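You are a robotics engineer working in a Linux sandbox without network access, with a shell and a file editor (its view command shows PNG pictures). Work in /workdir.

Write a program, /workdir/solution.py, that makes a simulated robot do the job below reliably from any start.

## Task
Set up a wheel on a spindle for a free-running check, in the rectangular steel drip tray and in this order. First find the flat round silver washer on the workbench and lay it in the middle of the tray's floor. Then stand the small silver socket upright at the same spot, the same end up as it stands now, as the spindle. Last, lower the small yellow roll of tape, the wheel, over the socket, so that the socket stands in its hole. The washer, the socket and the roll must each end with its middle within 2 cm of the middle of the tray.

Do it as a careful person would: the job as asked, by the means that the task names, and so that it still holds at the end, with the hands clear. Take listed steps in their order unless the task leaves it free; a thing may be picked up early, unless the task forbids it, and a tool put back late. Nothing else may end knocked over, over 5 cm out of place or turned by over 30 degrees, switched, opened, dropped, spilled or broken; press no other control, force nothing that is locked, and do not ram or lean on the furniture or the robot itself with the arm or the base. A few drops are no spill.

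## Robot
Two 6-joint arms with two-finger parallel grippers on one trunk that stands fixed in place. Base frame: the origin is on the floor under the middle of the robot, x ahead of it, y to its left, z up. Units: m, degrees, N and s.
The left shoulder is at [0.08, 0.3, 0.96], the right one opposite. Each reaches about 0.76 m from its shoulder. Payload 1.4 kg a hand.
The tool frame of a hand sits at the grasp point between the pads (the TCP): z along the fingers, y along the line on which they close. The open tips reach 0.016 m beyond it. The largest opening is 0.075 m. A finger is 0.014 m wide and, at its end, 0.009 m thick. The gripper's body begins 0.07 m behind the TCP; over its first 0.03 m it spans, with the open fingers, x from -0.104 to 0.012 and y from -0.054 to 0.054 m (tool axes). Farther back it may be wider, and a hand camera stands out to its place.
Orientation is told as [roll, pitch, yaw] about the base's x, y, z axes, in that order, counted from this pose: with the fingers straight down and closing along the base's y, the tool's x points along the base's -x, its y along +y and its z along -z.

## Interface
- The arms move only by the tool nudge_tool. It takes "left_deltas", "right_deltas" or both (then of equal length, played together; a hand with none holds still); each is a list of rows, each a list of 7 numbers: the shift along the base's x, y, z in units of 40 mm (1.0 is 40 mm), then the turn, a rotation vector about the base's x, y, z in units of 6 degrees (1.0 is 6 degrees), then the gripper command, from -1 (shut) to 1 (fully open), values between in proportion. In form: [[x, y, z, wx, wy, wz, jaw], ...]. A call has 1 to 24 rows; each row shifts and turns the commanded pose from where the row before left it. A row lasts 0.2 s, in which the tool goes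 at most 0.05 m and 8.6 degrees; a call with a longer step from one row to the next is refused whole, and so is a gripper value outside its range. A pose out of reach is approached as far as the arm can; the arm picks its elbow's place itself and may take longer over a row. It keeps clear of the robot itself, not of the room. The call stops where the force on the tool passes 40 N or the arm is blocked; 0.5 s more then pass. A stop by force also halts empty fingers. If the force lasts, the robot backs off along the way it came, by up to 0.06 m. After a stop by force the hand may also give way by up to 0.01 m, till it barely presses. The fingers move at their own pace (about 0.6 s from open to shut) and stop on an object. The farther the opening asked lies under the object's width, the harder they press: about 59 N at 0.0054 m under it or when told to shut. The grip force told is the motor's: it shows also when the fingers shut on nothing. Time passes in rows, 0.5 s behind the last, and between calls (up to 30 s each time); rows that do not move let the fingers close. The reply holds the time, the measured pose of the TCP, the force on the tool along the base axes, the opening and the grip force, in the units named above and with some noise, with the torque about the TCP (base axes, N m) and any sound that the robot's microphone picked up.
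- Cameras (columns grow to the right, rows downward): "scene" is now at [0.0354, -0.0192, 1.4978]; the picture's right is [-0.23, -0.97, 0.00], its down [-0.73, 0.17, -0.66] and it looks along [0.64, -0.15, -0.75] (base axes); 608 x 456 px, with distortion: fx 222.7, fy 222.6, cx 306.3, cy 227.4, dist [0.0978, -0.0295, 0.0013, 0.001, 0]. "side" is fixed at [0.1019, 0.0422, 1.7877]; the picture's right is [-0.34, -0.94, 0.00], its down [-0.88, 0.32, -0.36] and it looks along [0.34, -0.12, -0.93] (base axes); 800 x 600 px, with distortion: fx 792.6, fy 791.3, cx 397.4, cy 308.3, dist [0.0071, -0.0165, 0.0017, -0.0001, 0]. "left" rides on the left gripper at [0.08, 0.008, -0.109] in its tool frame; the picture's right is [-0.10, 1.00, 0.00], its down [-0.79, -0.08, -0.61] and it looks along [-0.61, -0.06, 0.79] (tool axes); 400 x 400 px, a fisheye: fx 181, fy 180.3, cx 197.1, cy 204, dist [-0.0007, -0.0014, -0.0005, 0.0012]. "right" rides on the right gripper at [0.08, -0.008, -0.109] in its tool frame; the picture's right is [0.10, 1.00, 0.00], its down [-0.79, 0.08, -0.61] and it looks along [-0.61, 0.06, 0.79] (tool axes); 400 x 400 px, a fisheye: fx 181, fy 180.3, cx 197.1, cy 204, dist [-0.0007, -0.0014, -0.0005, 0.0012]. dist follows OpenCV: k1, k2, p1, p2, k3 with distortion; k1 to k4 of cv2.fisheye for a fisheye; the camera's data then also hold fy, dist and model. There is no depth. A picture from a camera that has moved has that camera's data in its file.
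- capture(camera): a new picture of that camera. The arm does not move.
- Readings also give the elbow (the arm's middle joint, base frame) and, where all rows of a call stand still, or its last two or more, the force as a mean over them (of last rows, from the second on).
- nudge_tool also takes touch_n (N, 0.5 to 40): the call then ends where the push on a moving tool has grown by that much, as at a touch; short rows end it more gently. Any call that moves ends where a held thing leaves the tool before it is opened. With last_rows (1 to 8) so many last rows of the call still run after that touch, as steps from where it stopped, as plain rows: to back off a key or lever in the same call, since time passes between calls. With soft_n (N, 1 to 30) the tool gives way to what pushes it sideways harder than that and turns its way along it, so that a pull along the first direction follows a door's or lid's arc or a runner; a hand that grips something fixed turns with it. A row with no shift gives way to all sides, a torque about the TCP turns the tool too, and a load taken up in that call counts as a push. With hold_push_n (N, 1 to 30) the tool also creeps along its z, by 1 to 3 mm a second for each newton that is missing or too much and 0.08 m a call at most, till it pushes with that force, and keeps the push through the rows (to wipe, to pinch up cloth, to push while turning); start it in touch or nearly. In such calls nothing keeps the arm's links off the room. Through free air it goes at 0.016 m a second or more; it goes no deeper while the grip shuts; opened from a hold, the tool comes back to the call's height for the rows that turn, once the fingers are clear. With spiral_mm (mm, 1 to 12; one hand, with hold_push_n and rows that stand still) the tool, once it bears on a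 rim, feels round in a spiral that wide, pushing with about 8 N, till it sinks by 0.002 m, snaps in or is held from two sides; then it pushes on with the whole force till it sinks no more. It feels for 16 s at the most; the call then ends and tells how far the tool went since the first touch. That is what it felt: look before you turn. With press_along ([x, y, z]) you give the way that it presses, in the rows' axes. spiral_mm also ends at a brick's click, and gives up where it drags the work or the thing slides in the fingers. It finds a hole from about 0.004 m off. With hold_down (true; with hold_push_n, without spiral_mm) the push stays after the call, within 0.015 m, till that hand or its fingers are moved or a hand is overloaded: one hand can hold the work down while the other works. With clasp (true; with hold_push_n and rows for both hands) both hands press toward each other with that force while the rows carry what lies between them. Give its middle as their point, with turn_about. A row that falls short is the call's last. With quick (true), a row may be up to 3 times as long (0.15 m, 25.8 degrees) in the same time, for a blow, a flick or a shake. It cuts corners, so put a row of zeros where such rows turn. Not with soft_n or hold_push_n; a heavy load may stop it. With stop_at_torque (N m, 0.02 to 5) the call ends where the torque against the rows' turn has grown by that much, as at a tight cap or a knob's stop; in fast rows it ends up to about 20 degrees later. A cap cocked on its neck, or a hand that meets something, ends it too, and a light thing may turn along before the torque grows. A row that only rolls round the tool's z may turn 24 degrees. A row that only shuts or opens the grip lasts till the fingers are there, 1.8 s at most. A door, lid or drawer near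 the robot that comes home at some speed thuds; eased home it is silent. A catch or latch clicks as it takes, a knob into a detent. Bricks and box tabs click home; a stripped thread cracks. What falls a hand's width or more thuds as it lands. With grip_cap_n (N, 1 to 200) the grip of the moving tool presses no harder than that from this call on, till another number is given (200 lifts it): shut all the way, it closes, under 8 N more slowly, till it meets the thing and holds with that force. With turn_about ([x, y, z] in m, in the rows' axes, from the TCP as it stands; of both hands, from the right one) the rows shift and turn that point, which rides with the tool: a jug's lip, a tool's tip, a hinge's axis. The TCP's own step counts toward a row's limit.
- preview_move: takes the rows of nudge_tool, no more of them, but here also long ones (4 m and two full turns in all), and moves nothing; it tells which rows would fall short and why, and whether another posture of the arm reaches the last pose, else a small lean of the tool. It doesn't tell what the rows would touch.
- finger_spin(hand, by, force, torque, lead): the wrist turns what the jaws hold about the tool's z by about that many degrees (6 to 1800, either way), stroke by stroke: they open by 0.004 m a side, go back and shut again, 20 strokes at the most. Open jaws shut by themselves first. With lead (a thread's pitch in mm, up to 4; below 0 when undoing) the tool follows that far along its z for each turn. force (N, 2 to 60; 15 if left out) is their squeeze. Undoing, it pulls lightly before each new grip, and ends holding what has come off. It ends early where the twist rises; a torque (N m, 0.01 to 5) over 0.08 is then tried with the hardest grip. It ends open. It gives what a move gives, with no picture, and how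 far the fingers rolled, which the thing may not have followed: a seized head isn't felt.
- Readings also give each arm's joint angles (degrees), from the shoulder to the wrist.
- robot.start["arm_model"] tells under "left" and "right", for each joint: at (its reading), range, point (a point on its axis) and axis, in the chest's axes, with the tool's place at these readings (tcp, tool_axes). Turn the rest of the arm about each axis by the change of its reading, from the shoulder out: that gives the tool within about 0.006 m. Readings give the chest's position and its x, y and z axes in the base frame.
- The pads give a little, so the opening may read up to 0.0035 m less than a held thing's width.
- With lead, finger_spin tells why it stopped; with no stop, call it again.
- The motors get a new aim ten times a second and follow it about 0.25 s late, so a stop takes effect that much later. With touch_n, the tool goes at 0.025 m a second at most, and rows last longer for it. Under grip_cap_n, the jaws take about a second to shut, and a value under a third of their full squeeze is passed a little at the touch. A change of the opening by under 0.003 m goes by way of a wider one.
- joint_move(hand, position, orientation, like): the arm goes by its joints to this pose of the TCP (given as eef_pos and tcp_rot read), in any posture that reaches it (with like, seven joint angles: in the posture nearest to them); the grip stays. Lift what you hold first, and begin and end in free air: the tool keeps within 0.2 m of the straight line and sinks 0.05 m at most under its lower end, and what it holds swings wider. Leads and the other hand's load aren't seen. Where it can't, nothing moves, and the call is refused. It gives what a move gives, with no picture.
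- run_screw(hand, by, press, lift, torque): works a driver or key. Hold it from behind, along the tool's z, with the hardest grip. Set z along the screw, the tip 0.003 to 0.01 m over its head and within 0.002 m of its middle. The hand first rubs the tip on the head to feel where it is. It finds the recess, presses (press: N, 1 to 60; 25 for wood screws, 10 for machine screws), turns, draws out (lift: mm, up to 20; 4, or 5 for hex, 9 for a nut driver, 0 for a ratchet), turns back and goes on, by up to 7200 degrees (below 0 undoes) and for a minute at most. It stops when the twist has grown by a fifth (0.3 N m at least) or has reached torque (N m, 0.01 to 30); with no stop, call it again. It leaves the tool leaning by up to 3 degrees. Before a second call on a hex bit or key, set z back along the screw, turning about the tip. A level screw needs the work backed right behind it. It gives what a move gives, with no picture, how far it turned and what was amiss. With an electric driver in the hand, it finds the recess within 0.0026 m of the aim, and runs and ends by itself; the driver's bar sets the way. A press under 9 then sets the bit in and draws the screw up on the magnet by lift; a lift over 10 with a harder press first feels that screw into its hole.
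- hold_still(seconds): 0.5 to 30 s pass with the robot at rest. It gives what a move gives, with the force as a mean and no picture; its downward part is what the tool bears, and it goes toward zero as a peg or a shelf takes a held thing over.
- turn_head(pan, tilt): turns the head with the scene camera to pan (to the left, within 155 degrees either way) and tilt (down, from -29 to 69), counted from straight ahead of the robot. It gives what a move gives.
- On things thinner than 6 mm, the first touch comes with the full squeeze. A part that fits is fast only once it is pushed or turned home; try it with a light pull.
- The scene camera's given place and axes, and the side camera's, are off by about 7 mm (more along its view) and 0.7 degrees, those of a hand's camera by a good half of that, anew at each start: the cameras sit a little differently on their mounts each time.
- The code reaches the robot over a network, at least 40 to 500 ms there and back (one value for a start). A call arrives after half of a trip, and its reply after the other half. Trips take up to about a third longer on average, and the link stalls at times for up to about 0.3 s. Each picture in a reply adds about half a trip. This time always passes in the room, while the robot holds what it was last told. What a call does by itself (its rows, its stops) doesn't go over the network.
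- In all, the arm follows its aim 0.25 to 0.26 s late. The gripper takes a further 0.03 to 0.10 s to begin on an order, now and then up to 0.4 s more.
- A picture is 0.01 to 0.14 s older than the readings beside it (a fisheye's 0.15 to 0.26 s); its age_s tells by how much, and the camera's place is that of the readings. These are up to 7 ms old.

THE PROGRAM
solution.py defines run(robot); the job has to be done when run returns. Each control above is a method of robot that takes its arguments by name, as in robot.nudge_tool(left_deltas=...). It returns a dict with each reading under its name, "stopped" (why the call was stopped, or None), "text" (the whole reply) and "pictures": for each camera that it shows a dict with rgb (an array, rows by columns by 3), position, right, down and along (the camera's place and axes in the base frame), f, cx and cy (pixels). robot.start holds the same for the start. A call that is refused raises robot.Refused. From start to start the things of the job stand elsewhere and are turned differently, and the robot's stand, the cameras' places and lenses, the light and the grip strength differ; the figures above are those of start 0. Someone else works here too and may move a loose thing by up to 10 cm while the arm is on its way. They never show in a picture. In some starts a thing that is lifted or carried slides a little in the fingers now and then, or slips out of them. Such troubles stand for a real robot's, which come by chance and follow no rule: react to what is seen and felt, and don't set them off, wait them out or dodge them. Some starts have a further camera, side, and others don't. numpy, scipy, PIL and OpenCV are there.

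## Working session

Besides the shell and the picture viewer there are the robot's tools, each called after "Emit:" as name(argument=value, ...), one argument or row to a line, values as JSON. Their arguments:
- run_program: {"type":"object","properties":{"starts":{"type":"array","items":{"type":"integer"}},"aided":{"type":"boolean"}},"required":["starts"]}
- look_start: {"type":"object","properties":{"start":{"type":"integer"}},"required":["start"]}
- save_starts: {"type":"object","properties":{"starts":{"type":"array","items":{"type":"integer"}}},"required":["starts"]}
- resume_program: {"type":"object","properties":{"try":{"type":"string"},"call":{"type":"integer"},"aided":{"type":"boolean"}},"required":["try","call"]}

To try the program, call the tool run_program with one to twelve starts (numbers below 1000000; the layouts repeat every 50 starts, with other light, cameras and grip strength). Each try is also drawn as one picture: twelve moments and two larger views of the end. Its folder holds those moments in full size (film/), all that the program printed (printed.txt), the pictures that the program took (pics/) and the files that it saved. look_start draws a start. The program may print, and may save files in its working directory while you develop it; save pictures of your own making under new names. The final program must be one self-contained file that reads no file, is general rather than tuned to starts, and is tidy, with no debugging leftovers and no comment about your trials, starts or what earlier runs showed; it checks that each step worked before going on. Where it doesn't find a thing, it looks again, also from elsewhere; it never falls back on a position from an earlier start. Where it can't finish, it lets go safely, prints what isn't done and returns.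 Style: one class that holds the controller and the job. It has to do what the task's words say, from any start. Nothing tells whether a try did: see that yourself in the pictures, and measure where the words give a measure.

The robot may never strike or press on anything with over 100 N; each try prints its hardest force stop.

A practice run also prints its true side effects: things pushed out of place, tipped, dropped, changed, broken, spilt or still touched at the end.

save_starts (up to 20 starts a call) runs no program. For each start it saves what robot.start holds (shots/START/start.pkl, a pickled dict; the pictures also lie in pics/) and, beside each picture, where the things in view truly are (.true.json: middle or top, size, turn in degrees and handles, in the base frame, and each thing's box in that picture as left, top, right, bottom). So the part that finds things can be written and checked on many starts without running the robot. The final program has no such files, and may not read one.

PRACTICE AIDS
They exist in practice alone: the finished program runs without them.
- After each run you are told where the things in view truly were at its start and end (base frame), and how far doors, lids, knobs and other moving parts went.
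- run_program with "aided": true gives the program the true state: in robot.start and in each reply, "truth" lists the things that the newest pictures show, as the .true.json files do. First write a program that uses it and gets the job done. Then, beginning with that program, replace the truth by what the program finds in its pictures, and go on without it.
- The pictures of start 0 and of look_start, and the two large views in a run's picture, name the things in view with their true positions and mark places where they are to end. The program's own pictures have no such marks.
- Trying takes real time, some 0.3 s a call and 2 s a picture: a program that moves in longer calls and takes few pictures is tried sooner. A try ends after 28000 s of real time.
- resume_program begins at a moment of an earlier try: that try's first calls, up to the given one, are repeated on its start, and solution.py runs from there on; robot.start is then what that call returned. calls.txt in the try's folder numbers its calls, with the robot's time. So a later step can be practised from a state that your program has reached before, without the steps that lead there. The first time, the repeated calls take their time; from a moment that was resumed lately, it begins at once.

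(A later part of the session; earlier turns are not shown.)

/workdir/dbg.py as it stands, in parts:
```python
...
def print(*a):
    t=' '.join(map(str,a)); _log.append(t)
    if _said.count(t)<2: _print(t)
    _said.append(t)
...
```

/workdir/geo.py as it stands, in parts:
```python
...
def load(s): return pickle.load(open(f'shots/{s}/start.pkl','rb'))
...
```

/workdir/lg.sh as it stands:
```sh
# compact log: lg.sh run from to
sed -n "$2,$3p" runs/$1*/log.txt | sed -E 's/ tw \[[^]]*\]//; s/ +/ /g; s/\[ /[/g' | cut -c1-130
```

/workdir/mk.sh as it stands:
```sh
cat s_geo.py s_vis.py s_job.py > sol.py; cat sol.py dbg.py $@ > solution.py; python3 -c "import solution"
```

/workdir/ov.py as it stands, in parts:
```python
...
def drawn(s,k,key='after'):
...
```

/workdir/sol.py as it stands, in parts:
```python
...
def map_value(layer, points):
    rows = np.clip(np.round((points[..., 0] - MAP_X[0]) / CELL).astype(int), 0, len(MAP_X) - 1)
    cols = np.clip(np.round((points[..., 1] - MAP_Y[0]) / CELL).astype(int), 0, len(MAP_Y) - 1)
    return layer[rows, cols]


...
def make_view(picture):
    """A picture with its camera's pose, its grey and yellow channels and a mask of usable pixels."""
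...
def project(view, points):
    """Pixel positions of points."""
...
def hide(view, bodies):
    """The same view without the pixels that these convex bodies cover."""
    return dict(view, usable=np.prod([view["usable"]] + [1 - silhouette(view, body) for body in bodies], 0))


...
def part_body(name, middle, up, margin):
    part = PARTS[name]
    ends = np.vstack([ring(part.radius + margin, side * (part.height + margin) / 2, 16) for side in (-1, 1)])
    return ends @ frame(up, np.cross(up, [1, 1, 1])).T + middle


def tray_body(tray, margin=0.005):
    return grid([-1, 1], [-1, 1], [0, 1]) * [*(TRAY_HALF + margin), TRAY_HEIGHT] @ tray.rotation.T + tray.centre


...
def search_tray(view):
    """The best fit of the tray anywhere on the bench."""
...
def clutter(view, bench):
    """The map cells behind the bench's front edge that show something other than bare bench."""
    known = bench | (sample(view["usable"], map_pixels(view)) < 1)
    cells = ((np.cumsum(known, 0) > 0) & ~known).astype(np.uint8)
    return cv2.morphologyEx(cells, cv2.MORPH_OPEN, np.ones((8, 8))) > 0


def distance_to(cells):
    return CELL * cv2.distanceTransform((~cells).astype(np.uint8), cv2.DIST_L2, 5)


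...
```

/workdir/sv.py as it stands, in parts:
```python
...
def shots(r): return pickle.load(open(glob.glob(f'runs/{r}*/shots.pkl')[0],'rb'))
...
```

Emit:
run_program(
  starts=[100,114,119,120,121,122,123,124,125,126,128,129],
  aided=true,
)

```text
start 100: the program ran to its end; ended at 169 s after 125 calls; force stops 0; side effects: none; picture: runs/027_start100/film.png
truly, at the start (base frame, m): washer middle [0.5, -0.319, 0.851], turned 8.0 degrees; drip tray top [0.472, -0.105, 0.854], turned 83.0 degrees; socket middle [0.573, 0.161, 0.864], turned 10.0 degrees; insulating tape middle [0.457, 0.182, 0.859], turned -55.0 degrees; drip tray middle [0.472, -0.105, 0.875], turned 83.0 degrees; sponge middle [0.69, 0.37, 0.866]; filter bowl middle [0.69, 0.225, 0.91], turned -90.0 degrees; nut middle [0.742, 0.49, 0.868], turned -50.0 degrees; metal sleeve middle [0.69, -0.185, 0.905], turned -78.0 degrees; scouring pad middle [0.695, -0.405, 0.855]; filter bowl middle [0.8, 0.24, 0.91], turned -90.0 degrees; steel parts dish middle [0.75, 0.51, 0.871], turned -90.0 degrees; metal sleeve middle [0.75, -0.275, 0.905], turned -88.0 degrees
truly, at the end (base frame, m): washer middle [0.479, -0.114, 0.855], turned 40.0 degrees; drip tray top [0.472, -0.105, 0.854], turned 83.0 degrees; socket middle [0.477, -0.109, 0.871], turned 36.0 degrees; insulating tape middle [0.475, -0.108, 0.865], turned -63.0 degrees
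truly, parts that move: sander trigger turns from 0 (shut) to 6 (open) degrees: -0 at the start, -0 to -0 on the way, -0 at the end; tare key slides from 0 (shut) to 2 (open) mm: -0 at the start, -0 to -0 on the way, -0 at the end
The wheel is on its spindle.

start 114: the program ran to its end; ended at 194 s after 129 calls; force stops 0; side effects: none; picture: runs/027_start114/film.png
truly, at the start (base frame, m): washer middle [0.496, -0.346, 0.851], turned 112.0 degrees; drip tray top [0.424, -0.105, 0.854], turned 92.0 degrees; socket middle [0.546, 0.228, 0.864], turned 106.0 degrees; insulating tape middle [0.466, 0.191, 0.859], turned 124.0 degrees; filter bowl middle [0.64, 0.325, 0.91], turned -90.0 degrees; sponge middle [0.64, 0.47, 0.866]; dust cap middle [0.67, -0.58, 0.858], turned -90.0 degrees; filter bowl middle [0.75, 0.34, 0.91], turned -90.0 degrees; filter housing middle [0.705, 0.115, 0.995], turned -86.0 degrees; scouring pad middle [0.645, -0.305, 0.855]; drip tray middle [0.424, -0.105, 0.875], turned 92.0 degrees; nut middle [0.692, 0.59, 0.868], turned -50.0 degrees; steel parts dish middle [0.7, 0.61, 0.871], turned -90.0 degrees; nut middle [0.712, 0.609, 0.868], turned -70.0 degrees
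truly, at the end (base frame, m): washer middle [0.428, -0.109, 0.855], turned 93.0 degrees; drip tray top [0.424, -0.105, 0.854], turned 91.0 degrees; socket middle [0.427, -0.108, 0.871], turned 102.0 degrees; insulating tape middle [0.425, -0.108, 0.863], turned 120.0 degrees; sponge middle [0.64, 0.47, 0.866]; dust cap middle [0.67, -0.58, 0.858], turned -90.0 degrees
truly, parts that move: sander trigger turns from 0 (shut) to 6 (open) degrees: -0 at the start, -0 to -0 on the way, -0 at the end
Setback: the washer is no longer where it was.
The wheel is on its spindle.

start 119: the program ran to its end; ended at 195 s after 110 calls; force stops 0; side effects: none; picture: runs/027_start119/film.png
truly, at the start (base frame, m): washer middle [0.454, -0.307, 0.851], turned -64.0 degrees; drip tray top [0.436, -0.038, 0.854], turned -97.0 degrees; socket middle [0.525, 0.231, 0.864], turned 67.0 degrees; insulating tape middle [0.363, 0.233, 0.859], turned -174.0 degrees; filter bowl middle [0.64, 0.325, 0.91], turned -90.0 degrees; scouring pad middle [0.645, -0.305, 0.855]; drip tray middle [0.436, -0.038, 0.875], turned -97.0 degrees; sponge middle [0.64, 0.47, 0.866]; metal sleeve middle [0.64, -0.085, 0.905], turned -78.0 degrees; metal sleeve middle [0.7, -0.175, 0.905], turned -88.0 degrees; filter bowl middle [0.75, 0.34, 0.91], turned -90.0 degrees; filter housing middle [0.705, 0.115, 0.995], turned -86.0 degrees; dust cap middle [0.67, -0.58, 0.858], turned -90.0 degrees; metal sleeve middle [0.755, -0.09, 0.905], turned -98.0 degrees; steel parts dish middle [0.7, 0.61, 0.871], turned -90.0 degrees; belt sander middle [0.769, -0.382, 0.868], turned -90.0 degrees
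truly, at the end (base frame, m): washer middle [0.44, -0.042, 0.855], turned -42.0 degrees; drip tray top [0.436, -0.038, 0.854], turned -97.0 degrees; socket middle [0.437, -0.04, 0.871], turned 27.0 degrees; insulating tape middle [0.437, -0.039, 0.863], turned 154.0 degrees; sponge middle [0.64, 0.47, 0.866]
truly, parts that move: sander trigger turns from 0 (shut) to 6 (open) degrees: -0 at the start, -0 to -0 on the way, -0 at the end
The wheel is on its spindle.

start 120: the program ran to its end; ended at 304 s after 201 calls; force stops 0; side effects: none; picture: runs/027_start120/film.png
truly, at the start (base frame, m): washer middle [0.418, -0.4, 0.851], turned 40.0 degrees; drip tray top [0.49, -0.129, 0.854], turned -83.0 degrees; socket middle [0.503, 0.18, 0.864], turned -132.0 degrees; insulating tape middle [0.431, 0.252, 0.859], turned 88.0 degrees; filter bowl middle [0.69, 0.275, 0.91], turned -90.0 degrees; sponge middle [0.69, 0.42, 0.866]; dust cap middle [0.72, -0.63, 0.858], turned -90.0 degrees; scouring pad middle [0.695, -0.355, 0.855]; drip tray middle [0.49, -0.129, 0.875], turned -83.0 degrees
truly, at the end (base frame, m): washer middle [0.498, -0.126, 0.855], turned 67.0 degrees; drip tray top [0.49, -0.129, 0.854], turned -83.0 degrees; socket middle [0.495, -0.129, 0.871], turned -166.0 degrees; insulating tape middle [0.495, -0.128, 0.863], turned 19.0 degrees
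Setback: the tape is no longer where it was.
The wheel is on its spindle.

start 121: the program ran to its end; ended at 160 s after 107 calls; force stops 0; side effects: none; picture: runs/027_start121/film.png
truly, at the start (base frame, m): washer middle [0.438, -0.33, 0.851], turned -83.0 degrees; drip tray top [0.47, -0.134, 0.854], turned 3.0 degrees; socket middle [0.611, 0.23, 0.864], turned 16.0 degrees; insulating tape middle [0.495, 0.122, 0.859], turned -91.0 degrees; drip tray middle [0.47, -0.134, 0.875], turned 3.0 degrees; filter bowl middle [0.69, 0.275, 0.91], turned -90.0 degrees; scouring pad middle [0.695, -0.355, 0.855]; sponge middle [0.69, 0.42, 0.866]; metal sleeve middle [0.69, -0.135, 0.905], turned -78.0 degrees; metal sleeve middle [0.75, -0.225, 0.905], turned -88.0 degrees; filter bowl middle [0.8, 0.29, 0.91], turned -90.0 degrees; filter housing middle [0.755, 0.065, 0.995], turned -86.0 degrees; metal sleeve middle [0.805, -0.14, 0.905], turned -98.0 degrees; steel parts dish middle [0.75, 0.56, 0.871], turned -90.0 degrees
truly, at the end (base frame, m): washer middle [0.473, -0.137, 0.855], turned -54.0 degrees; drip tray top [0.47, -0.134, 0.854], turned 2.0 degrees; socket middle [0.474, -0.137, 0.871], turned -56.0 degrees; insulating tape middle [0.475, -0.138, 0.863], turned -56.0 degrees
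The wheel is on its spindle.

start 122: the program ran to its end; ended at 174 s after 115 calls; force stops 0; side effects: none; picture: runs/027_start122/film.png
truly, at the start (base frame, m): washer middle [0.478, -0.243, 0.851], turned -176.0 degrees; drip tray top [0.464, -0.049, 0.854], turned -95.0 degrees; socket middle [0.508, 0.155, 0.864], turned -37.0 degrees; insulating tape middle [0.576, 0.153, 0.859], turned -101.0 degrees; drip tray middle [0.464, -0.049, 0.875], turned -95.0 degrees; filter bowl middle [0.69, 0.325, 0.91], turned -90.0 degrees; scouring pad middle [0.695, -0.305, 0.855]; sponge middle [0.69, 0.47, 0.866]; metal sleeve middle [0.69, -0.085, 0.905], turned -78.0 degrees; metal sleeve middle [0.75, -0.175, 0.905], turned -88.0 degrees; filter bowl middle [0.8, 0.34, 0.91], turned -90.0 degrees; filter housing middle [0.755, 0.115, 0.995], turned -86.0 degrees; dust cap middle [0.72, -0.58, 0.858], turned -90.0 degrees
truly, at the end (base frame, m): washer middle [0.467, -0.051, 0.855], turned -161.0 degrees; drip tray top [0.464, -0.049, 0.854], turned -95.0 degrees; socket middle [0.468, -0.053, 0.871], turned -71.0 degrees; insulating tape middle [0.469, -0.051, 0.863], turned -96.0 degrees
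truly, parts that move: sander trigger turns from 0 (shut) to 6 (open) degrees: -0 at the start, -0 to -0 on the way, -0 at the end
Setback: the washer is no longer where it was.
The wheel is on its spindle.

start 123: the program ran to its end; ended at 216 s after 131 calls; force stops 0; side effects: none; picture: runs/027_start123/film.png
truly, at the start (base frame, m): washer middle [0.647, -0.294, 0.851], turned 143.0 degrees; drip tray top [0.498, -0.204, 0.854], turned -91.0 degrees; socket middle [0.552, 0.017, 0.864], turned 27.0 degrees; insulating tape middle [0.451, 0.287, 0.859], turned 58.0 degrees; drip tray middle [0.498, -0.204, 0.875], turned -91.0 degrees; filter bowl middle [0.74, 0.275, 0.91], turned -90.0 degrees; sponge middle [0.74, 0.42, 0.866]; scouring pad middle [0.745, -0.355, 0.855]
truly, at the end (base frame, m): washer middle [0.499, -0.203, 0.855], turned 138.0 degrees; drip tray top [0.498, -0.204, 0.854], turned -91.0 degrees; socket middle [0.502, -0.204, 0.871], turned 13.0 degrees; insulating tape middle [0.505, -0.204, 0.863], turned -11.0 degrees
truly, parts that move: sander trigger turns from 0 (shut) to 6 (open) degrees: -0 at the start, -0 to -0 on the way, -0 at the end
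The wheel is on its spindle.

start 124: the program ran to its end; ended at 201 s after 130 calls; force stops 0; side effects: none; picture: runs/027_start124/film.png
truly, at the start (base frame, m): washer middle [0.616, -0.372, 0.851], turned 95.0 degrees; drip tray top [0.536, -0.119, 0.854], turned -90.0 degrees; socket middle [0.713, 0.274, 0.864], turned -130.0 degrees; insulating tape middle [0.499, 0.294, 0.859], turned 133.0 degrees; drip tray middle [0.536, -0.119, 0.875], turned -90.0 degrees; filter bowl middle [0.79, 0.325, 0.91], turned -90.0 degrees; sponge middle [0.79, 0.47, 0.866]
truly, at the end (base frame, m): washer middle [0.539, -0.122, 0.855], turned 117.0 degrees; drip tray top [0.536, -0.119, 0.854], turned -90.0 degrees; socket middle [0.542, -0.122, 0.871], turned -129.0 degrees; insulating tape middle [0.541, -0.122, 0.863], turned 112.0 degrees
truly, parts that move: sander trigger turns from 0 (shut) to 6 (open) degrees: -0 at the start, -0 to -0 on the way, -0 at the end; tare key slides from 0 (shut) to 2 (open) mm: -0 at the start, -0 to -0 on the way, -0 at the end
The wheel is on its spindle.

start 125: the program ran to its end; ended at 168 s after 103 calls; force stops 0; side effects: none; picture: runs/027_start125/film.png
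truly, at the start (base frame, m): washer middle [0.427, -0.25, 0.851], turned 8.0 degrees; drip tray top [0.457, -0.012, 0.854], turned 80.0 degrees; socket middle [0.514, 0.276, 0.864], turned -86.0 degrees; insulating tape middle [0.425, 0.252, 0.859], turned -164.0 degrees; drip tray middle [0.457, -0.012, 0.875], turned 80.0 degrees; scouring pad middle [0.695, -0.305, 0.855]; metal sleeve middle [0.69, -0.085, 0.905], turned -78.0 degrees; metal sleeve middle [0.75, -0.175, 0.905], turned -88.0 degrees; filter bowl middle [0.69, 0.325, 0.91], turned -90.0 degrees; sponge middle [0.69, 0.47, 0.866]; dust cap middle [0.72, -0.58, 0.858], turned -90.0 degrees
truly, at the end (base frame, m): washer middle [0.454, -0.015, 0.855], turned 22.0 degrees; drip tray top [0.457, -0.012, 0.854], turned 80.0 degrees; socket middle [0.456, -0.014, 0.871], turned -122.0 degrees; insulating tape middle [0.456, -0.012, 0.863], turned 164.0 degrees
The wheel is on its spindle.

start 126: the program ran to its end; ended at 211 s after 139 calls; force stops 0; side effects: none; picture: runs/027_start126/film.png
truly, at the start (base frame, m): washer middle [0.656, -0.312, 0.851], turned 166.0 degrees; drip tray top [0.514, -0.094, 0.854], turned -89.0 degrees; socket middle [0.572, 0.229, 0.864], turned 132.0 degrees; insulating tape middle [0.506, 0.116, 0.859], turned 71.0 degrees; drip tray middle [0.514, -0.094, 0.875], turned -89.0 degrees; filter bowl middle [0.74, 0.275, 0.91], turned -90.0 degrees; scouring pad middle [0.745, -0.355, 0.855]; sponge middle [0.74, 0.42, 0.866]; metal sleeve middle [0.74, -0.135, 0.905], turned -78.0 degrees; metal sleeve middle [0.8, -0.225, 0.905], turned -88.0 degrees
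truly, at the end (base frame, m): washer middle [0.516, -0.097, 0.855], turned -179.0 degrees; drip tray top [0.514, -0.094, 0.854], turned -89.0 degrees; socket middle [0.518, -0.095, 0.871], turned 101.0 degrees; insulating tape middle [0.52, -0.098, 0.863], turned 93.0 degrees
truly, parts that move: sander trigger turns from 0 (shut) to 6 (open) degrees: -0 at the start, -0 to -0 on the way, -0 at the end; tare key slides from 0 (shut) to 2 (open) mm: -0 at the start, -0 to -0 on the way, -0 at the end
The wheel is on its spindle.

start 128: the program ran to its end; ended at 232 s after 143 calls; force stops 0; side effects: none; picture: runs/027_start128/film.png
truly, at the start (base frame, m): washer middle [0.594, -0.278, 0.851], turned 78.0 degrees; drip tray top [0.475, 0.0, 0.854], turned -73.0 degrees; socket middle [0.544, 0.294, 0.864], turned 103.0 degrees; insulating tape middle [0.445, 0.243, 0.859], turned -121.0 degrees; filter bowl middle [0.69, 0.325, 0.91], turned -90.0 degrees; scouring pad middle [0.695, -0.305, 0.855]; drip tray middle [0.475, 0.0, 0.875], turned -73.0 degrees; sponge middle [0.69, 0.47, 0.866]; metal sleeve middle [0.69, -0.085, 0.905], turned -78.0 degrees; metal sleeve middle [0.75, -0.175, 0.905], turned -88.0 degrees; filter bowl middle [0.8, 0.34, 0.91], turned -90.0 degrees; filter housing middle [0.755, 0.115, 0.995], turned -86.0 degrees; dust cap middle [0.72, -0.58, 0.858], turned -90.0 degrees
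truly, at the end (base frame, m): washer middle [0.48, -0.005, 0.855], turned 98.0 degrees; drip tray top [0.475, 0.0, 0.854], turned -73.0 degrees; socket middle [0.481, -0.001, 0.871], turned 93.0 degrees; insulating tape middle [0.48, 0.0, 0.863], turned -146.0 degrees
truly, parts that move: sander trigger turns from 0 (shut) to 6 (open) degrees: -0 at the start, -0 to -0 on the way, -0 at the end
The wheel is on its spindle.

start 129: the program ran to its end; ended at 179 s after 119 calls; force stops 0; side effects: none; picture: runs/027_start129/film.png
truly, at the start (base frame, m): washer middle [0.647, -0.333, 0.851], turned -147.0 degrees; drip tray top [0.521, -0.068, 0.854], turned -70.0 degrees; socket middle [0.58, 0.273, 0.864], turned 120.0 degrees; insulating tape middle [0.472, 0.295, 0.859], turned -41.0 degrees; drip tray middle [0.521, -0.068, 0.875], turned -70.0 degrees; filter bowl middle [0.74, 0.275, 0.91], turned -90.0 degrees; scouring pad middle [0.745, -0.355, 0.855]; sponge middle [0.74, 0.42, 0.866]; metal sleeve middle [0.74, -0.135, 0.905], turned -78.0 degrees; metal sleeve middle [0.8, -0.225, 0.905], turned -88.0 degrees
truly, at the end (base frame, m): washer middle [0.523, -0.071, 0.855], turned -109.0 degrees; drip tray top [0.521, -0.068, 0.854], turned -70.0 degrees; socket middle [0.525, -0.069, 0.871], turned 122.0 degrees; insulating tape middle [0.523, -0.066, 0.863], turned -40.0 degrees
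truly, parts that move: sander trigger turns from 0 (shut) to 6 (open) degrees: -0 at the start, -0 to -0 on the way, -0 at the end; tare key slides from 0 (shut) to 2 (open) mm: -0 at the start, -0 to -0 on the way, -0 at the end
The wheel is on its spindle.
```

```bash
cd /workdir && python3 - <<'E'
import ast,re,collections
t=open('sol.py').read(); tree=ast.parse(t)
names=[n.name for n in ast.walk(tree) if isinstance(n,ast.FunctionDef)]+[x.id for n in tree.body if isinstance(n,ast.Assign) for tg in n.targets for x in ast.walk(tg) if isinstance(x,ast.Name)]
print('unused',[n for n in names if len(re.findall(r'\b'+n+r'\b',t))<2])
L=t.split('\n'); print(len(L),'lines; over 120:',sum(len(l)>120 for l in L),'over 130:',sum(len(l)>130 for l in L),'max',max(map(len,L)))
E
python3 -m pyflakes sol.py 2>&1 | head -3; cat x_drop.py; mkdir -p old/v5; cp s_*.py old/v5; sh mk.sh x_drop.py
```

```text
unused ['__init__']
1273 lines; over 120: 45 over 130: 6 max 138
python3.13: No module named pyflakes
class Exp(Dbg):
    ROUNDS=40
    dropped=()
    def put(s,route):
        n,h=s.held.name,s.held.hand
        if n not in s.dropped:
            s.dropped+=(n,)
            rng=np.random.default_rng(int(s.tray.centre[0]*1e5)+len(s.dropped))
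            tcp,A=s.pose(h); goal=route.place+HOVER*UP-route.put_axes@s.held.offset
            f=rng.uniform(0,1); s.travel(h,tcp+f*(goal-tcp),turn(f*rotvec_of(route.put_axes@A.T))@A)
            o=s.arms[h].opening; s.set_opening(h,0.075 if n=='tape' else 0.03); s.set_opening(h,o)
            print('dropped',n,round(f,2),'wall',s.wall_distance(s.held_pose()[0]).round(3))
        super().put(route)
Dbg=Exp
```

Emit:
run_program(
  starts=[130,131,132,133,135,137,139,105],
  aided=true,
)

```text
start 130: the program ran to its end; ended at 498 s after 208 calls; force stops 0; side effects: none; picture: runs/028_start130/film.png
truly, at the start (base frame, m): washer middle [0.661, -0.37, 0.851], turned 154.0 degrees; drip tray top [0.54, -0.1, 0.854], turned -90.0 degrees; socket middle [0.645, 0.068, 0.864], turned -84.0 degrees; insulating tape middle [0.585, 0.244, 0.859], turned 165.0 degrees; filter bowl middle [0.74, 0.275, 0.91], turned -90.0 degrees; sponge middle [0.74, 0.42, 0.866]; drip tray middle [0.54, -0.1, 0.875], turned -90.0 degrees
truly, at the end (base frame, m): washer middle [0.603, -0.239, 0.901], turned 160.0 degrees; drip tray top [0.54, -0.1, 0.854], turned -90.0 degrees; socket middle [0.645, 0.068, 0.864], turned -84.0 degrees; insulating tape middle [0.585, 0.244, 0.859], turned 165.0 degrees
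truly, parts that move: sander trigger turns from 0 (shut) to 6 (open) degrees: -0 at the start, -0 to -0 on the way, -0 at the end; tare key slides from 0 (shut) to 2 (open) mm: -0 at the start, -0 to -0 on the way, -0 at the end
dropped washer 0.48 wall 0.002
Setback: the washer is not in the fingers.
Setback: the washer is not where it was expected.
Setback: the washer is not where it was expected.
Not done. Not in place: washer, socket, tape.

start 131: the program ran to its end; ended at 793 s after 242 calls; force stops 0; side effects: none; picture: runs/028_start131/film.png
truly, at the start (base frame, m): washer middle [0.451, -0.331, 0.851], turned -83.0 degrees; drip tray top [0.521, -0.153, 0.854], turned -89.0 degrees; socket middle [0.63, 0.123, 0.864], turned 143.0 degrees; insulating tape middle [0.523, 0.101, 0.859], turned -160.0 degrees; filter bowl middle [0.74, 0.275, 0.91], turned -90.0 degrees; sponge middle [0.74, 0.42, 0.866]
truly, at the end (base frame, m): washer middle [0.52, -0.153, 0.855], turned 2.0 degrees; drip tray top [0.521, -0.153, 0.854], turned -89.0 degrees; socket middle [0.518, 0.082, 0.883], turned 158.0 degrees; insulating tape middle [0.523, 0.101, 0.859], turned -160.0 degrees
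Setback: the right arm stopped in row 5 (right hand): the held thing left the tool; the commanded pose is now the measured one.
dropped washer 0.78 wall -0.082
Setback: the washer is not in the fingers.
dropped socket 0.61 wall 0.093
Setback: the socket is not in the fingers.
Setback: there is no way to move the socket from where it seems to be.
Setback: there is no way to move the socket from where it seems to be.
Setback: the socket is not where it was expected.
Setback: the socket is not where it was expected.
Not done. Not in place: socket, tape.

start 132: the program ran to its end; ended at 555 s after 290 calls; force stops 0; side effects: insulating tape tipped; picture: runs/028_start132/film.png
truly, at the start (base frame, m): washer middle [0.605, -0.334, 0.851], turned -133.0 degrees; drip tray top [0.47, -0.059, 0.854], turned 96.0 degrees; socket middle [0.599, 0.2, 0.864], turned -49.0 degrees; insulating tape middle [0.444, 0.167, 0.859], turned -156.0 degrees; filter bowl middle [0.69, 0.325, 0.91], turned -90.0 degrees; sponge middle [0.69, 0.47, 0.866]; drip tray middle [0.47, -0.059, 0.875], turned 96.0 degrees; dust cap middle [0.72, -0.58, 0.858], turned -90.0 degrees; filter bowl middle [0.8, 0.34, 0.91], turned -90.0 degrees; filter housing middle [0.755, 0.115, 0.995], turned -86.0 degrees; scouring pad middle [0.695, -0.305, 0.855]; nut middle [0.742, 0.59, 0.868], turned -50.0 degrees
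truly, at the end (base frame, m): washer middle [0.471, -0.059, 0.855], turned -174.0 degrees; drip tray top [0.47, -0.059, 0.854], turned 96.0 degrees; socket middle [0.47, -0.061, 0.871], turned -53.0 degrees; insulating tape middle [0.505, 0.062, 0.885], turned -174.0 degrees
truly, parts that move: sander trigger turns from 0 (shut) to 6 (open) degrees: -0 at the start, -0 to -0 on the way, -0 at the end; tare key slides from 0 (shut) to 2 (open) mm: -0 at the start, -0 to -0 on the way, -0 at the end
dropped washer 0.38 wall 0.037
Setback: the washer is not in the fingers.
Setback: the washer is not where it was expected.
dropped socket 0.79 wall -0.068
Setback: the socket is not in the fingers.
Setback: the tape is no longer where it was.
dropped tape 0.46 wall -0.01
Setback: the tape is not in the fingers.
Setback: the tape is not where it was expected.
Setback: the tape is not where it was expected.
Not done. Not in place: tape.

start 133: the program ran to its end; ended at 693 s after 237 calls; force stops 0; side effects: socket tipped; socket was dropped, not set down; picture: runs/028_start133/film.png
truly, at the start (base frame, m): washer middle [0.443, -0.232, 0.851], turned 44.0 degrees; drip tray top [0.536, -0.01, 0.854], turned 90.0 degrees; socket middle [0.621, 0.316, 0.864], turned 129.0 degrees; insulating tape middle [0.548, 0.246, 0.859], turned -143.0 degrees; drip tray middle [0.536, -0.01, 0.875], turned 90.0 degrees; filter bowl middle [0.74, 0.325, 0.91], turned -90.0 degrees; scouring pad middle [0.745, -0.305, 0.855]; sponge middle [0.74, 0.47, 0.866]; metal sleeve middle [0.74, -0.085, 0.905], turned -78.0 degrees; metal sleeve middle [0.8, -0.175, 0.905], turned -88.0 degrees
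truly, at the end (base frame, m): washer middle [0.538, -0.011, 0.855], turned 53.0 degrees; drip tray top [0.536, -0.011, 0.854], turned 90.0 degrees; socket middle [0.588, 0.154, 0.858], turned -154.0 degrees; insulating tape middle [0.546, 0.251, 0.859], turned -141.0 degrees
dropped washer 0.92 wall -0.094
Setback: the washer is not in the fingers.
dropped socket 0.55 wall -0.002
Setback: the socket is not in the fingers.
Setback: the socket is not where it was expected.
Setback: there is no way to move the socket from where it seems to be.
Setback: the socket is not where it was expected.
Setback: there is no way to move the socket from where it seems to be.
Setback: the left hand met something on its way down.
Not done. Not in place: socket, tape.

start 135: the program ran to its end; ended at 436 s after 233 calls; force stops 2, the hardest at 40 N; side effects: belt file was pushed out of place; picture: runs/028_start135/film.png
truly, at the start (base frame, m): washer middle [0.517, -0.3, 0.851], turned -49.0 degrees; drip tray top [0.473, -0.054, 0.854], turned 98.0 degrees; socket middle [0.541, 0.174, 0.864], turned -179.0 degrees; insulating tape middle [0.424, 0.257, 0.859], turned -111.0 degrees; dust cap middle [0.72, -0.53, 0.858], turned -90.0 degrees; drip tray middle [0.473, -0.054, 0.875], turned 98.0 degrees; filter bowl middle [0.69, 0.375, 0.91], turned -90.0 degrees; sponge middle [0.69, 0.52, 0.866]
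truly, at the end (base frame, m): washer middle [0.5, -0.206, 0.851], turned -20.0 degrees; drip tray top [0.473, -0.054, 0.854], turned 98.0 degrees; socket middle [0.541, 0.174, 0.864], turned -179.0 degrees; insulating tape middle [0.424, 0.257, 0.859], turned -111.0 degrees
truly, parts that move: sander trigger turns from 0 (shut) to 6 (open) degrees: -0 at the start, -0 to -0 on the way, -0 at the end; stop button slides from 0 (shut) to 4 (open) mm: -0 at the start, -0 to -0 on the way, -0 at the end; index button slides from 0 (shut) to 4 (open) mm: -0 at the start, -0 to -0 on the way, -0 at the end; start button slides from 0 (shut) to 4 (open) mm: -0 at the start, -0 to -0 on the way, -0 at the end
dropped washer 0.39 wall 0.013
Setback: the washer is not in the fingers.
Setback: the washer is not where it was expected.
Setback: the washer is not where it was expected.
Setback: the right arm stopped in row 5 (right hand): the force on the tool passed its limit at 40 N (the readings are from after the stop); the commanded pose is now the measured one.
Setback: there is no way to move the washer from where it seems to be.
Setback: the right arm stopped in row 5 (right hand): the force on the tool passed its limit at 40 N (the readings are from after the stop); the commanded pose is now the measured one.
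Setback: the right arm stopped in row 9 (right hand): the held thing left the tool; the commanded pose is now the measured one.
Not done. Not in place: washer, socket, tape.

start 137: the program ran to its end; ended at 549 s after 248 calls; force stops 0; side effects: none; picture: runs/028_start137/film.png
truly, at the start (base frame, m): washer middle [0.473, -0.393, 0.851], turned 65.0 degrees; drip tray top [0.473, -0.145, 0.854], turned -97.0 degrees; socket middle [0.509, 0.15, 0.864], turned 33.0 degrees; insulating tape middle [0.572, 0.11, 0.859], turned -79.0 degrees; filter bowl middle [0.69, 0.275, 0.91], turned -90.0 degrees; sponge middle [0.69, 0.42, 0.866]; filter bowl middle [0.8, 0.29, 0.91], turned -90.0 degrees; dust cap middle [0.72, -0.63, 0.858], turned -90.0 degrees; filter housing middle [0.755, 0.065, 0.995], turned -86.0 degrees; steel parts dish middle [0.75, 0.56, 0.871], turned -90.0 degrees; scouring pad middle [0.695, -0.355, 0.855]; drip tray middle [0.473, -0.145, 0.875], turned -97.0 degrees
truly, at the end (base frame, m): washer middle [0.48, -0.142, 0.855], turned -175.0 degrees; drip tray top [0.473, -0.145, 0.854], turned -97.0 degrees; socket middle [0.479, -0.143, 0.871], turned 21.0 degrees; insulating tape middle [0.479, -0.143, 0.863], turned -46.0 degrees
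truly, parts that move: sander trigger turns from 0 (shut) to 6 (open) degrees: -0 at the start, -0 to -0 on the way, -0 at the end
dropped washer 0.36 wall 0.019
Setback: the washer is not in the fingers.
Setback: the washer is not where it was expected.
Setback: the washer is not where it was expected.
dropped socket 0.35 wall 0.051
Setback: the socket is not in the fingers.
Setback: the socket is not where it was expected.
Setback: there is no way to move the socket from where it seems to be.
Setback: there is no way to move the socket from where it seems to be.
dropped tape 0.12 wall 0.048
Setback: the tape is not in the fingers.
Setback: the tape is not where it was expected.
The wheel is on its spindle.

start 139: the program ran to its end; ended at 707 s after 396 calls; force stops 0; side effects: none; picture: runs/028_start139/film.png
truly, at the start (base frame, m): washer middle [0.443, -0.295, 0.851], turned 38.0 degrees; drip tray top [0.538, -0.023, 0.854], turned 104.0 degrees; socket middle [0.649, 0.195, 0.864], turned 113.0 degrees; insulating tape middle [0.503, 0.239, 0.859], turned -164.0 degrees; filter bowl middle [0.74, 0.325, 0.91], turned -90.0 degrees; drip tray middle [0.538, -0.023, 0.875], turned 104.0 degrees; sponge middle [0.74, 0.47, 0.866]; dust cap middle [0.77, -0.58, 0.858], turned -90.0 degrees; filter housing middle [0.805, 0.115, 0.995], turned -86.0 degrees
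truly, at the end (base frame, m): washer middle [0.54, -0.025, 0.855], turned 63.0 degrees; drip tray top [0.538, -0.023, 0.854], turned 104.0 degrees; socket middle [0.538, -0.028, 0.871], turned 152.0 degrees; insulating tape middle [0.543, -0.023, 0.863], turned 145.0 degrees
dropped washer 0.74 wall -0.06
Setback: the washer is not in the fingers.
Setback: the fingers did not come down around the socket.
dropped socket 0.88 wall -0.082
Setback: the socket is not in the fingers.
Setback: the socket is not where it was expected.
Setback: the washer has left its place.
dropped tape 0.77 wall -0.078
Setback: the tape is not in the fingers.
The wheel is on its spindle.

start 105: the program ran to its end; ended at 288 s after 179 calls; force stops 0; side effects: none; picture: runs/028_start105/film.png
truly, at the start (base frame, m): washer middle [0.38, -0.388, 0.851], turned -68.0 degrees; drip tray top [0.469, -0.197, 0.854], turned 91.0 degrees; socket middle [0.525, 0.116, 0.864], turned 41.0 degrees; insulating tape middle [0.42, 0.202, 0.859], turned -89.0 degrees; filter bowl middle [0.69, 0.275, 0.91], turned -90.0 degrees; sponge middle [0.69, 0.42, 0.866]; filter bowl middle [0.8, 0.29, 0.91], turned -90.0 degrees; drip tray middle [0.469, -0.197, 0.875], turned 91.0 degrees; nut middle [0.742, 0.54, 0.868], turned -50.0 degrees; filter housing middle [0.755, 0.065, 0.995], turned -86.0 degrees; dust cap middle [0.72, -0.63, 0.858], turned -90.0 degrees; steel parts dish middle [0.75, 0.56, 0.871], turned -90.0 degrees; nut middle [0.742, 0.578, 0.868], turned -90.0 degrees; nut middle [0.762, 0.559, 0.868], turned -70.0 degrees
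truly, at the end (base frame, m): washer middle [0.475, -0.201, 0.855], turned -11.0 degrees; drip tray top [0.469, -0.197, 0.854], turned 91.0 degrees; socket middle [0.473, -0.199, 0.871], turned 0.0 degrees; insulating tape middle [0.467, -0.202, 0.865], turned 172.0 degrees
truly, parts that move: tare key slides from 0 (shut) to 2 (open) mm: -0 at the start, -0 to -0 on the way, -0 at the end
dropped washer 0.98 wall -0.099
Setback: the washer is not in the fingers.
dropped socket 0.11 wall 0.138
Setback: the socket is not in the fingers.
Setback: the socket is not where it was expected.
dropped tape 0.52 wall 0.056
Setback: the tape is not in the fingers.
Setback: the tape is not where it was expected.
The wheel is on its spindle.
```

```bash
cd /workdir && sh mk.sh; for r in 016 017 024 025 026 027; do grep -l "not in the fingers\|left the tool" runs/${r}_*/printed.txt | cut -d/ -f2; done | tr '\n' ' '; ls -d runs/016_* runs/017_* runs/02[4-7]_* | wc -l; sh lg.sh 028_start135 18 200 | grep -v "tape \[\|socket \[\|survey tray\|held q" | awk '/route/{if(p!~/route/)r=$0} {p=$0; print}' | grep -v "^\[[0-9]*\] #.* 9[6-9][0-9]\.[0-9]\] " | cut -c1-120 | uniq -f1 | head -48
```

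```text
016_start7 017_start22 017_start30 025_start81 026_start100 66
[26] route washer right cost 0.0 head/lean - 30/24 tray
dropped washer 0.39 wall 0.013
[31] #6 r [475.3 -60.6 951.4] b [3.0 -1.1 4.3] w 12.6 tray 0.88 0.80 
Setback: the washer is not in the fingers.
[34] #7 r [475.4 -60.4 951.5] b [2.9 -0.9 4.4] w 37.4 tray 0.87 0.82 
[34] washer r0.015 q 0.06 0.12 NONE [478.2 -59.0 855.2] err [-28.2 152.4 4.2] tilt 0
[34] route washer right cost 0.5 head/lean 10/24 10/24 tray
[37] #8 r [475.3 -59.0 952.1] b [2.7 -0.0 4.1] w 37.4 tray 0.86 0.89 
[37] washer r0.04 q 0.13 0.18 NONE [478.2 -59.0 855.2] err [-28.2 152.4 4.2] tilt 0
Setback: the washer is not where it was expected.
[41] route washer right cost 0.0 head/lean -1/20 30/20 tray
[44] route washer right cost 0.0 head/lean -1/24 30/24 tray
[47] #11 r [528.4 -314.3 945.2] b [3.6 -6.8 3.8] w 37.4 tray 0.89 0.46 
[47] washer r0.04 q 0.12 0.34 NONE [527.5 -311.8 851.2] err [22.0 -98.2 0.2] tilt 0
Setback: the washer is not where it was expected.
[52] route washer right cost 1.9 head/lean 27/28 30/24 tray
[58] #14 r [429.1 -262.4 950.7] b [6.1 -1.7 5.2] w 37.4 tray 0.87 0.81 
[58] washer r0.04 q 0.09 0.33 NONE [430.6 -255.5 851.2] err [-77.6 -48.1 0.2] tilt 0
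Setback: the washer is not where it was expected.
[62] route washer right cost 3.0 head/lean 14/40 20/32 tray
[65] route washer right cost 3.1 head/lean 14/40 20/32 tray
[68] #17 r [624.5 -358.7 949.2] b [2.9 -1.3 6.6] w 37.4 tray 0.88 0.31 
[68] washer r0.04 q 0.06 0.46 [730.1 -401.0 851.2] err [223.6 -189.5 0.2] tilt 0
[68] route washer right cost 23.2 head/lean -9/52 10/36 tray
[72] #18 r [702.6 -396.7 935.0] b [2.9 -1.3 6.6] w 37.4 tray 0.00 0.00 
[72] washer r0.04 q 0.47 [749.2 -406.1 851.2] err [242.8 -194.6 0.2] tilt 0
[72] route washer right cost 113.3 head/lean -9/52 10/36 tray
[74] #19 r [702.6 -397.0 934.7] b [2.9 -1.3 6.6] w 37.4 tray 0.00 0.00 
[74] washer r0.04 q 0.46 [748.6 -406.3 851.2] err [242.1 -194.8 0.2] tilt 0
Setback: the right arm stopped in row 5 (right hand): the force on the tool passed its limit at 40 N (the readings are f
[76] route washer right cost 73.7 head/lean -9/52 10/36 tray
Setback: there is no way to move the washer from where it seems to be.
[83] route washer right cost 2.3 head/lean -11/40 20/32 tray
[86] route washer right cost 2.5 head/lean -11/40 20/32 tray
[89] #23 r [621.4 -408.0 947.7] b [1.5 -3.9 5.5] w 37.4 tray 0.00 0.00 
[89] washer r0.04 q 0.16 0.49 [711.4 -401.1 851.2] err [206.3 -188.1 0.2] tilt 0
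[89] route washer right cost 19.3 head/lean -9/52 10/36 tray
[93] #24 r [701.9 -398.9 947.1] b [1.5 -3.9 5.5] w 37.4 tray 0.00 0.00 
[93] washer r0.04 q 0.44 [742.4 -404.4 851.2] err [237.2 -191.4 0.2] tilt 0
[93] route washer right cost 72.3 head/lean -9/52 10/36 tray
[95] #25 r [702.0 -398.8 947.3] b [1.5 -3.9 5.5] w 37.4 tray 0.00 0.00 
[95] washer r0.04 q 0.49 [711.6 -398.7 851.2] err [206.5 -185.8 0.2] tilt 0
[95] route washer right cost 19.3 head/lean -9/52 10/36 tray
[99] #26 r [703.2 -398.3 954.6] b [1.5 -3.9 5.5] w 37.4 tray 0.00 0.00 
[99] washer r0.04 q 0.49 [742.5 -404.4 851.2] err [237.4 -191.4 0.2] tilt 0
[99] route washer right cost 72.9 head/lean -9/52 10/36 tray
[101] #27 r [703.2 -398.1 954.3] b [1.5 -3.9 5.5] w 37.4 tray 0.00 0.00 
[101] washer r0.04 q 0.47 [741.5 -404.6 851.2] err [236.3 -191.6 0.2] tilt 0
```

```bash
cd /workdir && cat > rm.py <<'E'
import pickle,numpy as np,sol as S,cm,cv2
out=[]; keep={}
for i,d in enumerate(cm.D):
    if 'start' not in d[0]: continue
    hid=S.hide; box={}
    def h(v,b):
        box['v']=v; return hid(v,b)
    S.hide=h; j,_=cm.job(i); S.hide=hid; v=box['v']
    t=j.parts['tape']; room=S.distance_to(S.clutter(S.hide(v,[S.tray_body(j.tray,.015),S.part_body('tape',t.middle,t.up,.015)]),j.bench))
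    for n in('washer','socket'):
        if n in j.parts: out.append((round(float(S.map_value(room,j.parts[n].middle))*1e3),round(float(S.map_value(j.room,j.parts[n].middle))*1e3),n,d[0][4:]))
print(sorted(out)[:14])
E
python3 rm.py; python3 - <<'E'
import pickle,numpy as np,sol as S,cv2,ov,cm
sh=pickle.load(open('runs/028_start135/shots.pkl','rb'))['shots']
s=[x for x in sh if x['cam']=='scene'][1]; cm.D.append(('x',s['pic'],0)); import importlib; S2=importlib.reload(S); cm.cache[len(cm.D)-1]=S.search_tray(S.make_view(s['pic']))
j,v=cm.job(len(cm.D)-1); print([S.map_value(j.room,np.array(p)) for p in([.730,-.401],[.711,-.401],[.742,-.404])])
ims=[ov.drawn(sh[k],1.0) for k in(11,14,17)]
u=S.project(v,np.array([.506,-.208,.85])).astype(int); ims.append(cv2.resize(s['pic']['rgb'][u[1]-40:u[1]+40,u[0]-40:u[0]+40],None,fx=5,fy=5,interpolation=cv2.INTER_CUBIC))
cv2.imwrite('v/a.png',np.hstack(ims)[...,::-1])
E
```

```text
[(0, 43, 'washer', 'start52'), (0, 44, 'washer', 'start38'), (0, 45, 'washer', 'start2'), (0, 115, 'socket', 'start59'), (0, 115, 'socket', 'start9'), (0, 160, 'socket', 'start27'), (0, 160, 'socket', 'start77'), (5, 36, 'socket', 'start39'), (10, 42, 'washer', 'start30'), (15, 38, 'washer', 'start23'), (15, 42, 'washer', 'start32'), (15, 44, 'socket', 'start32'), (20, 46, 'washer', 'start26'), (20, 60, 'socket', 'start57')]
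[np.float32(0.0), np.float32(0.0), np.float32(0.0)]
```

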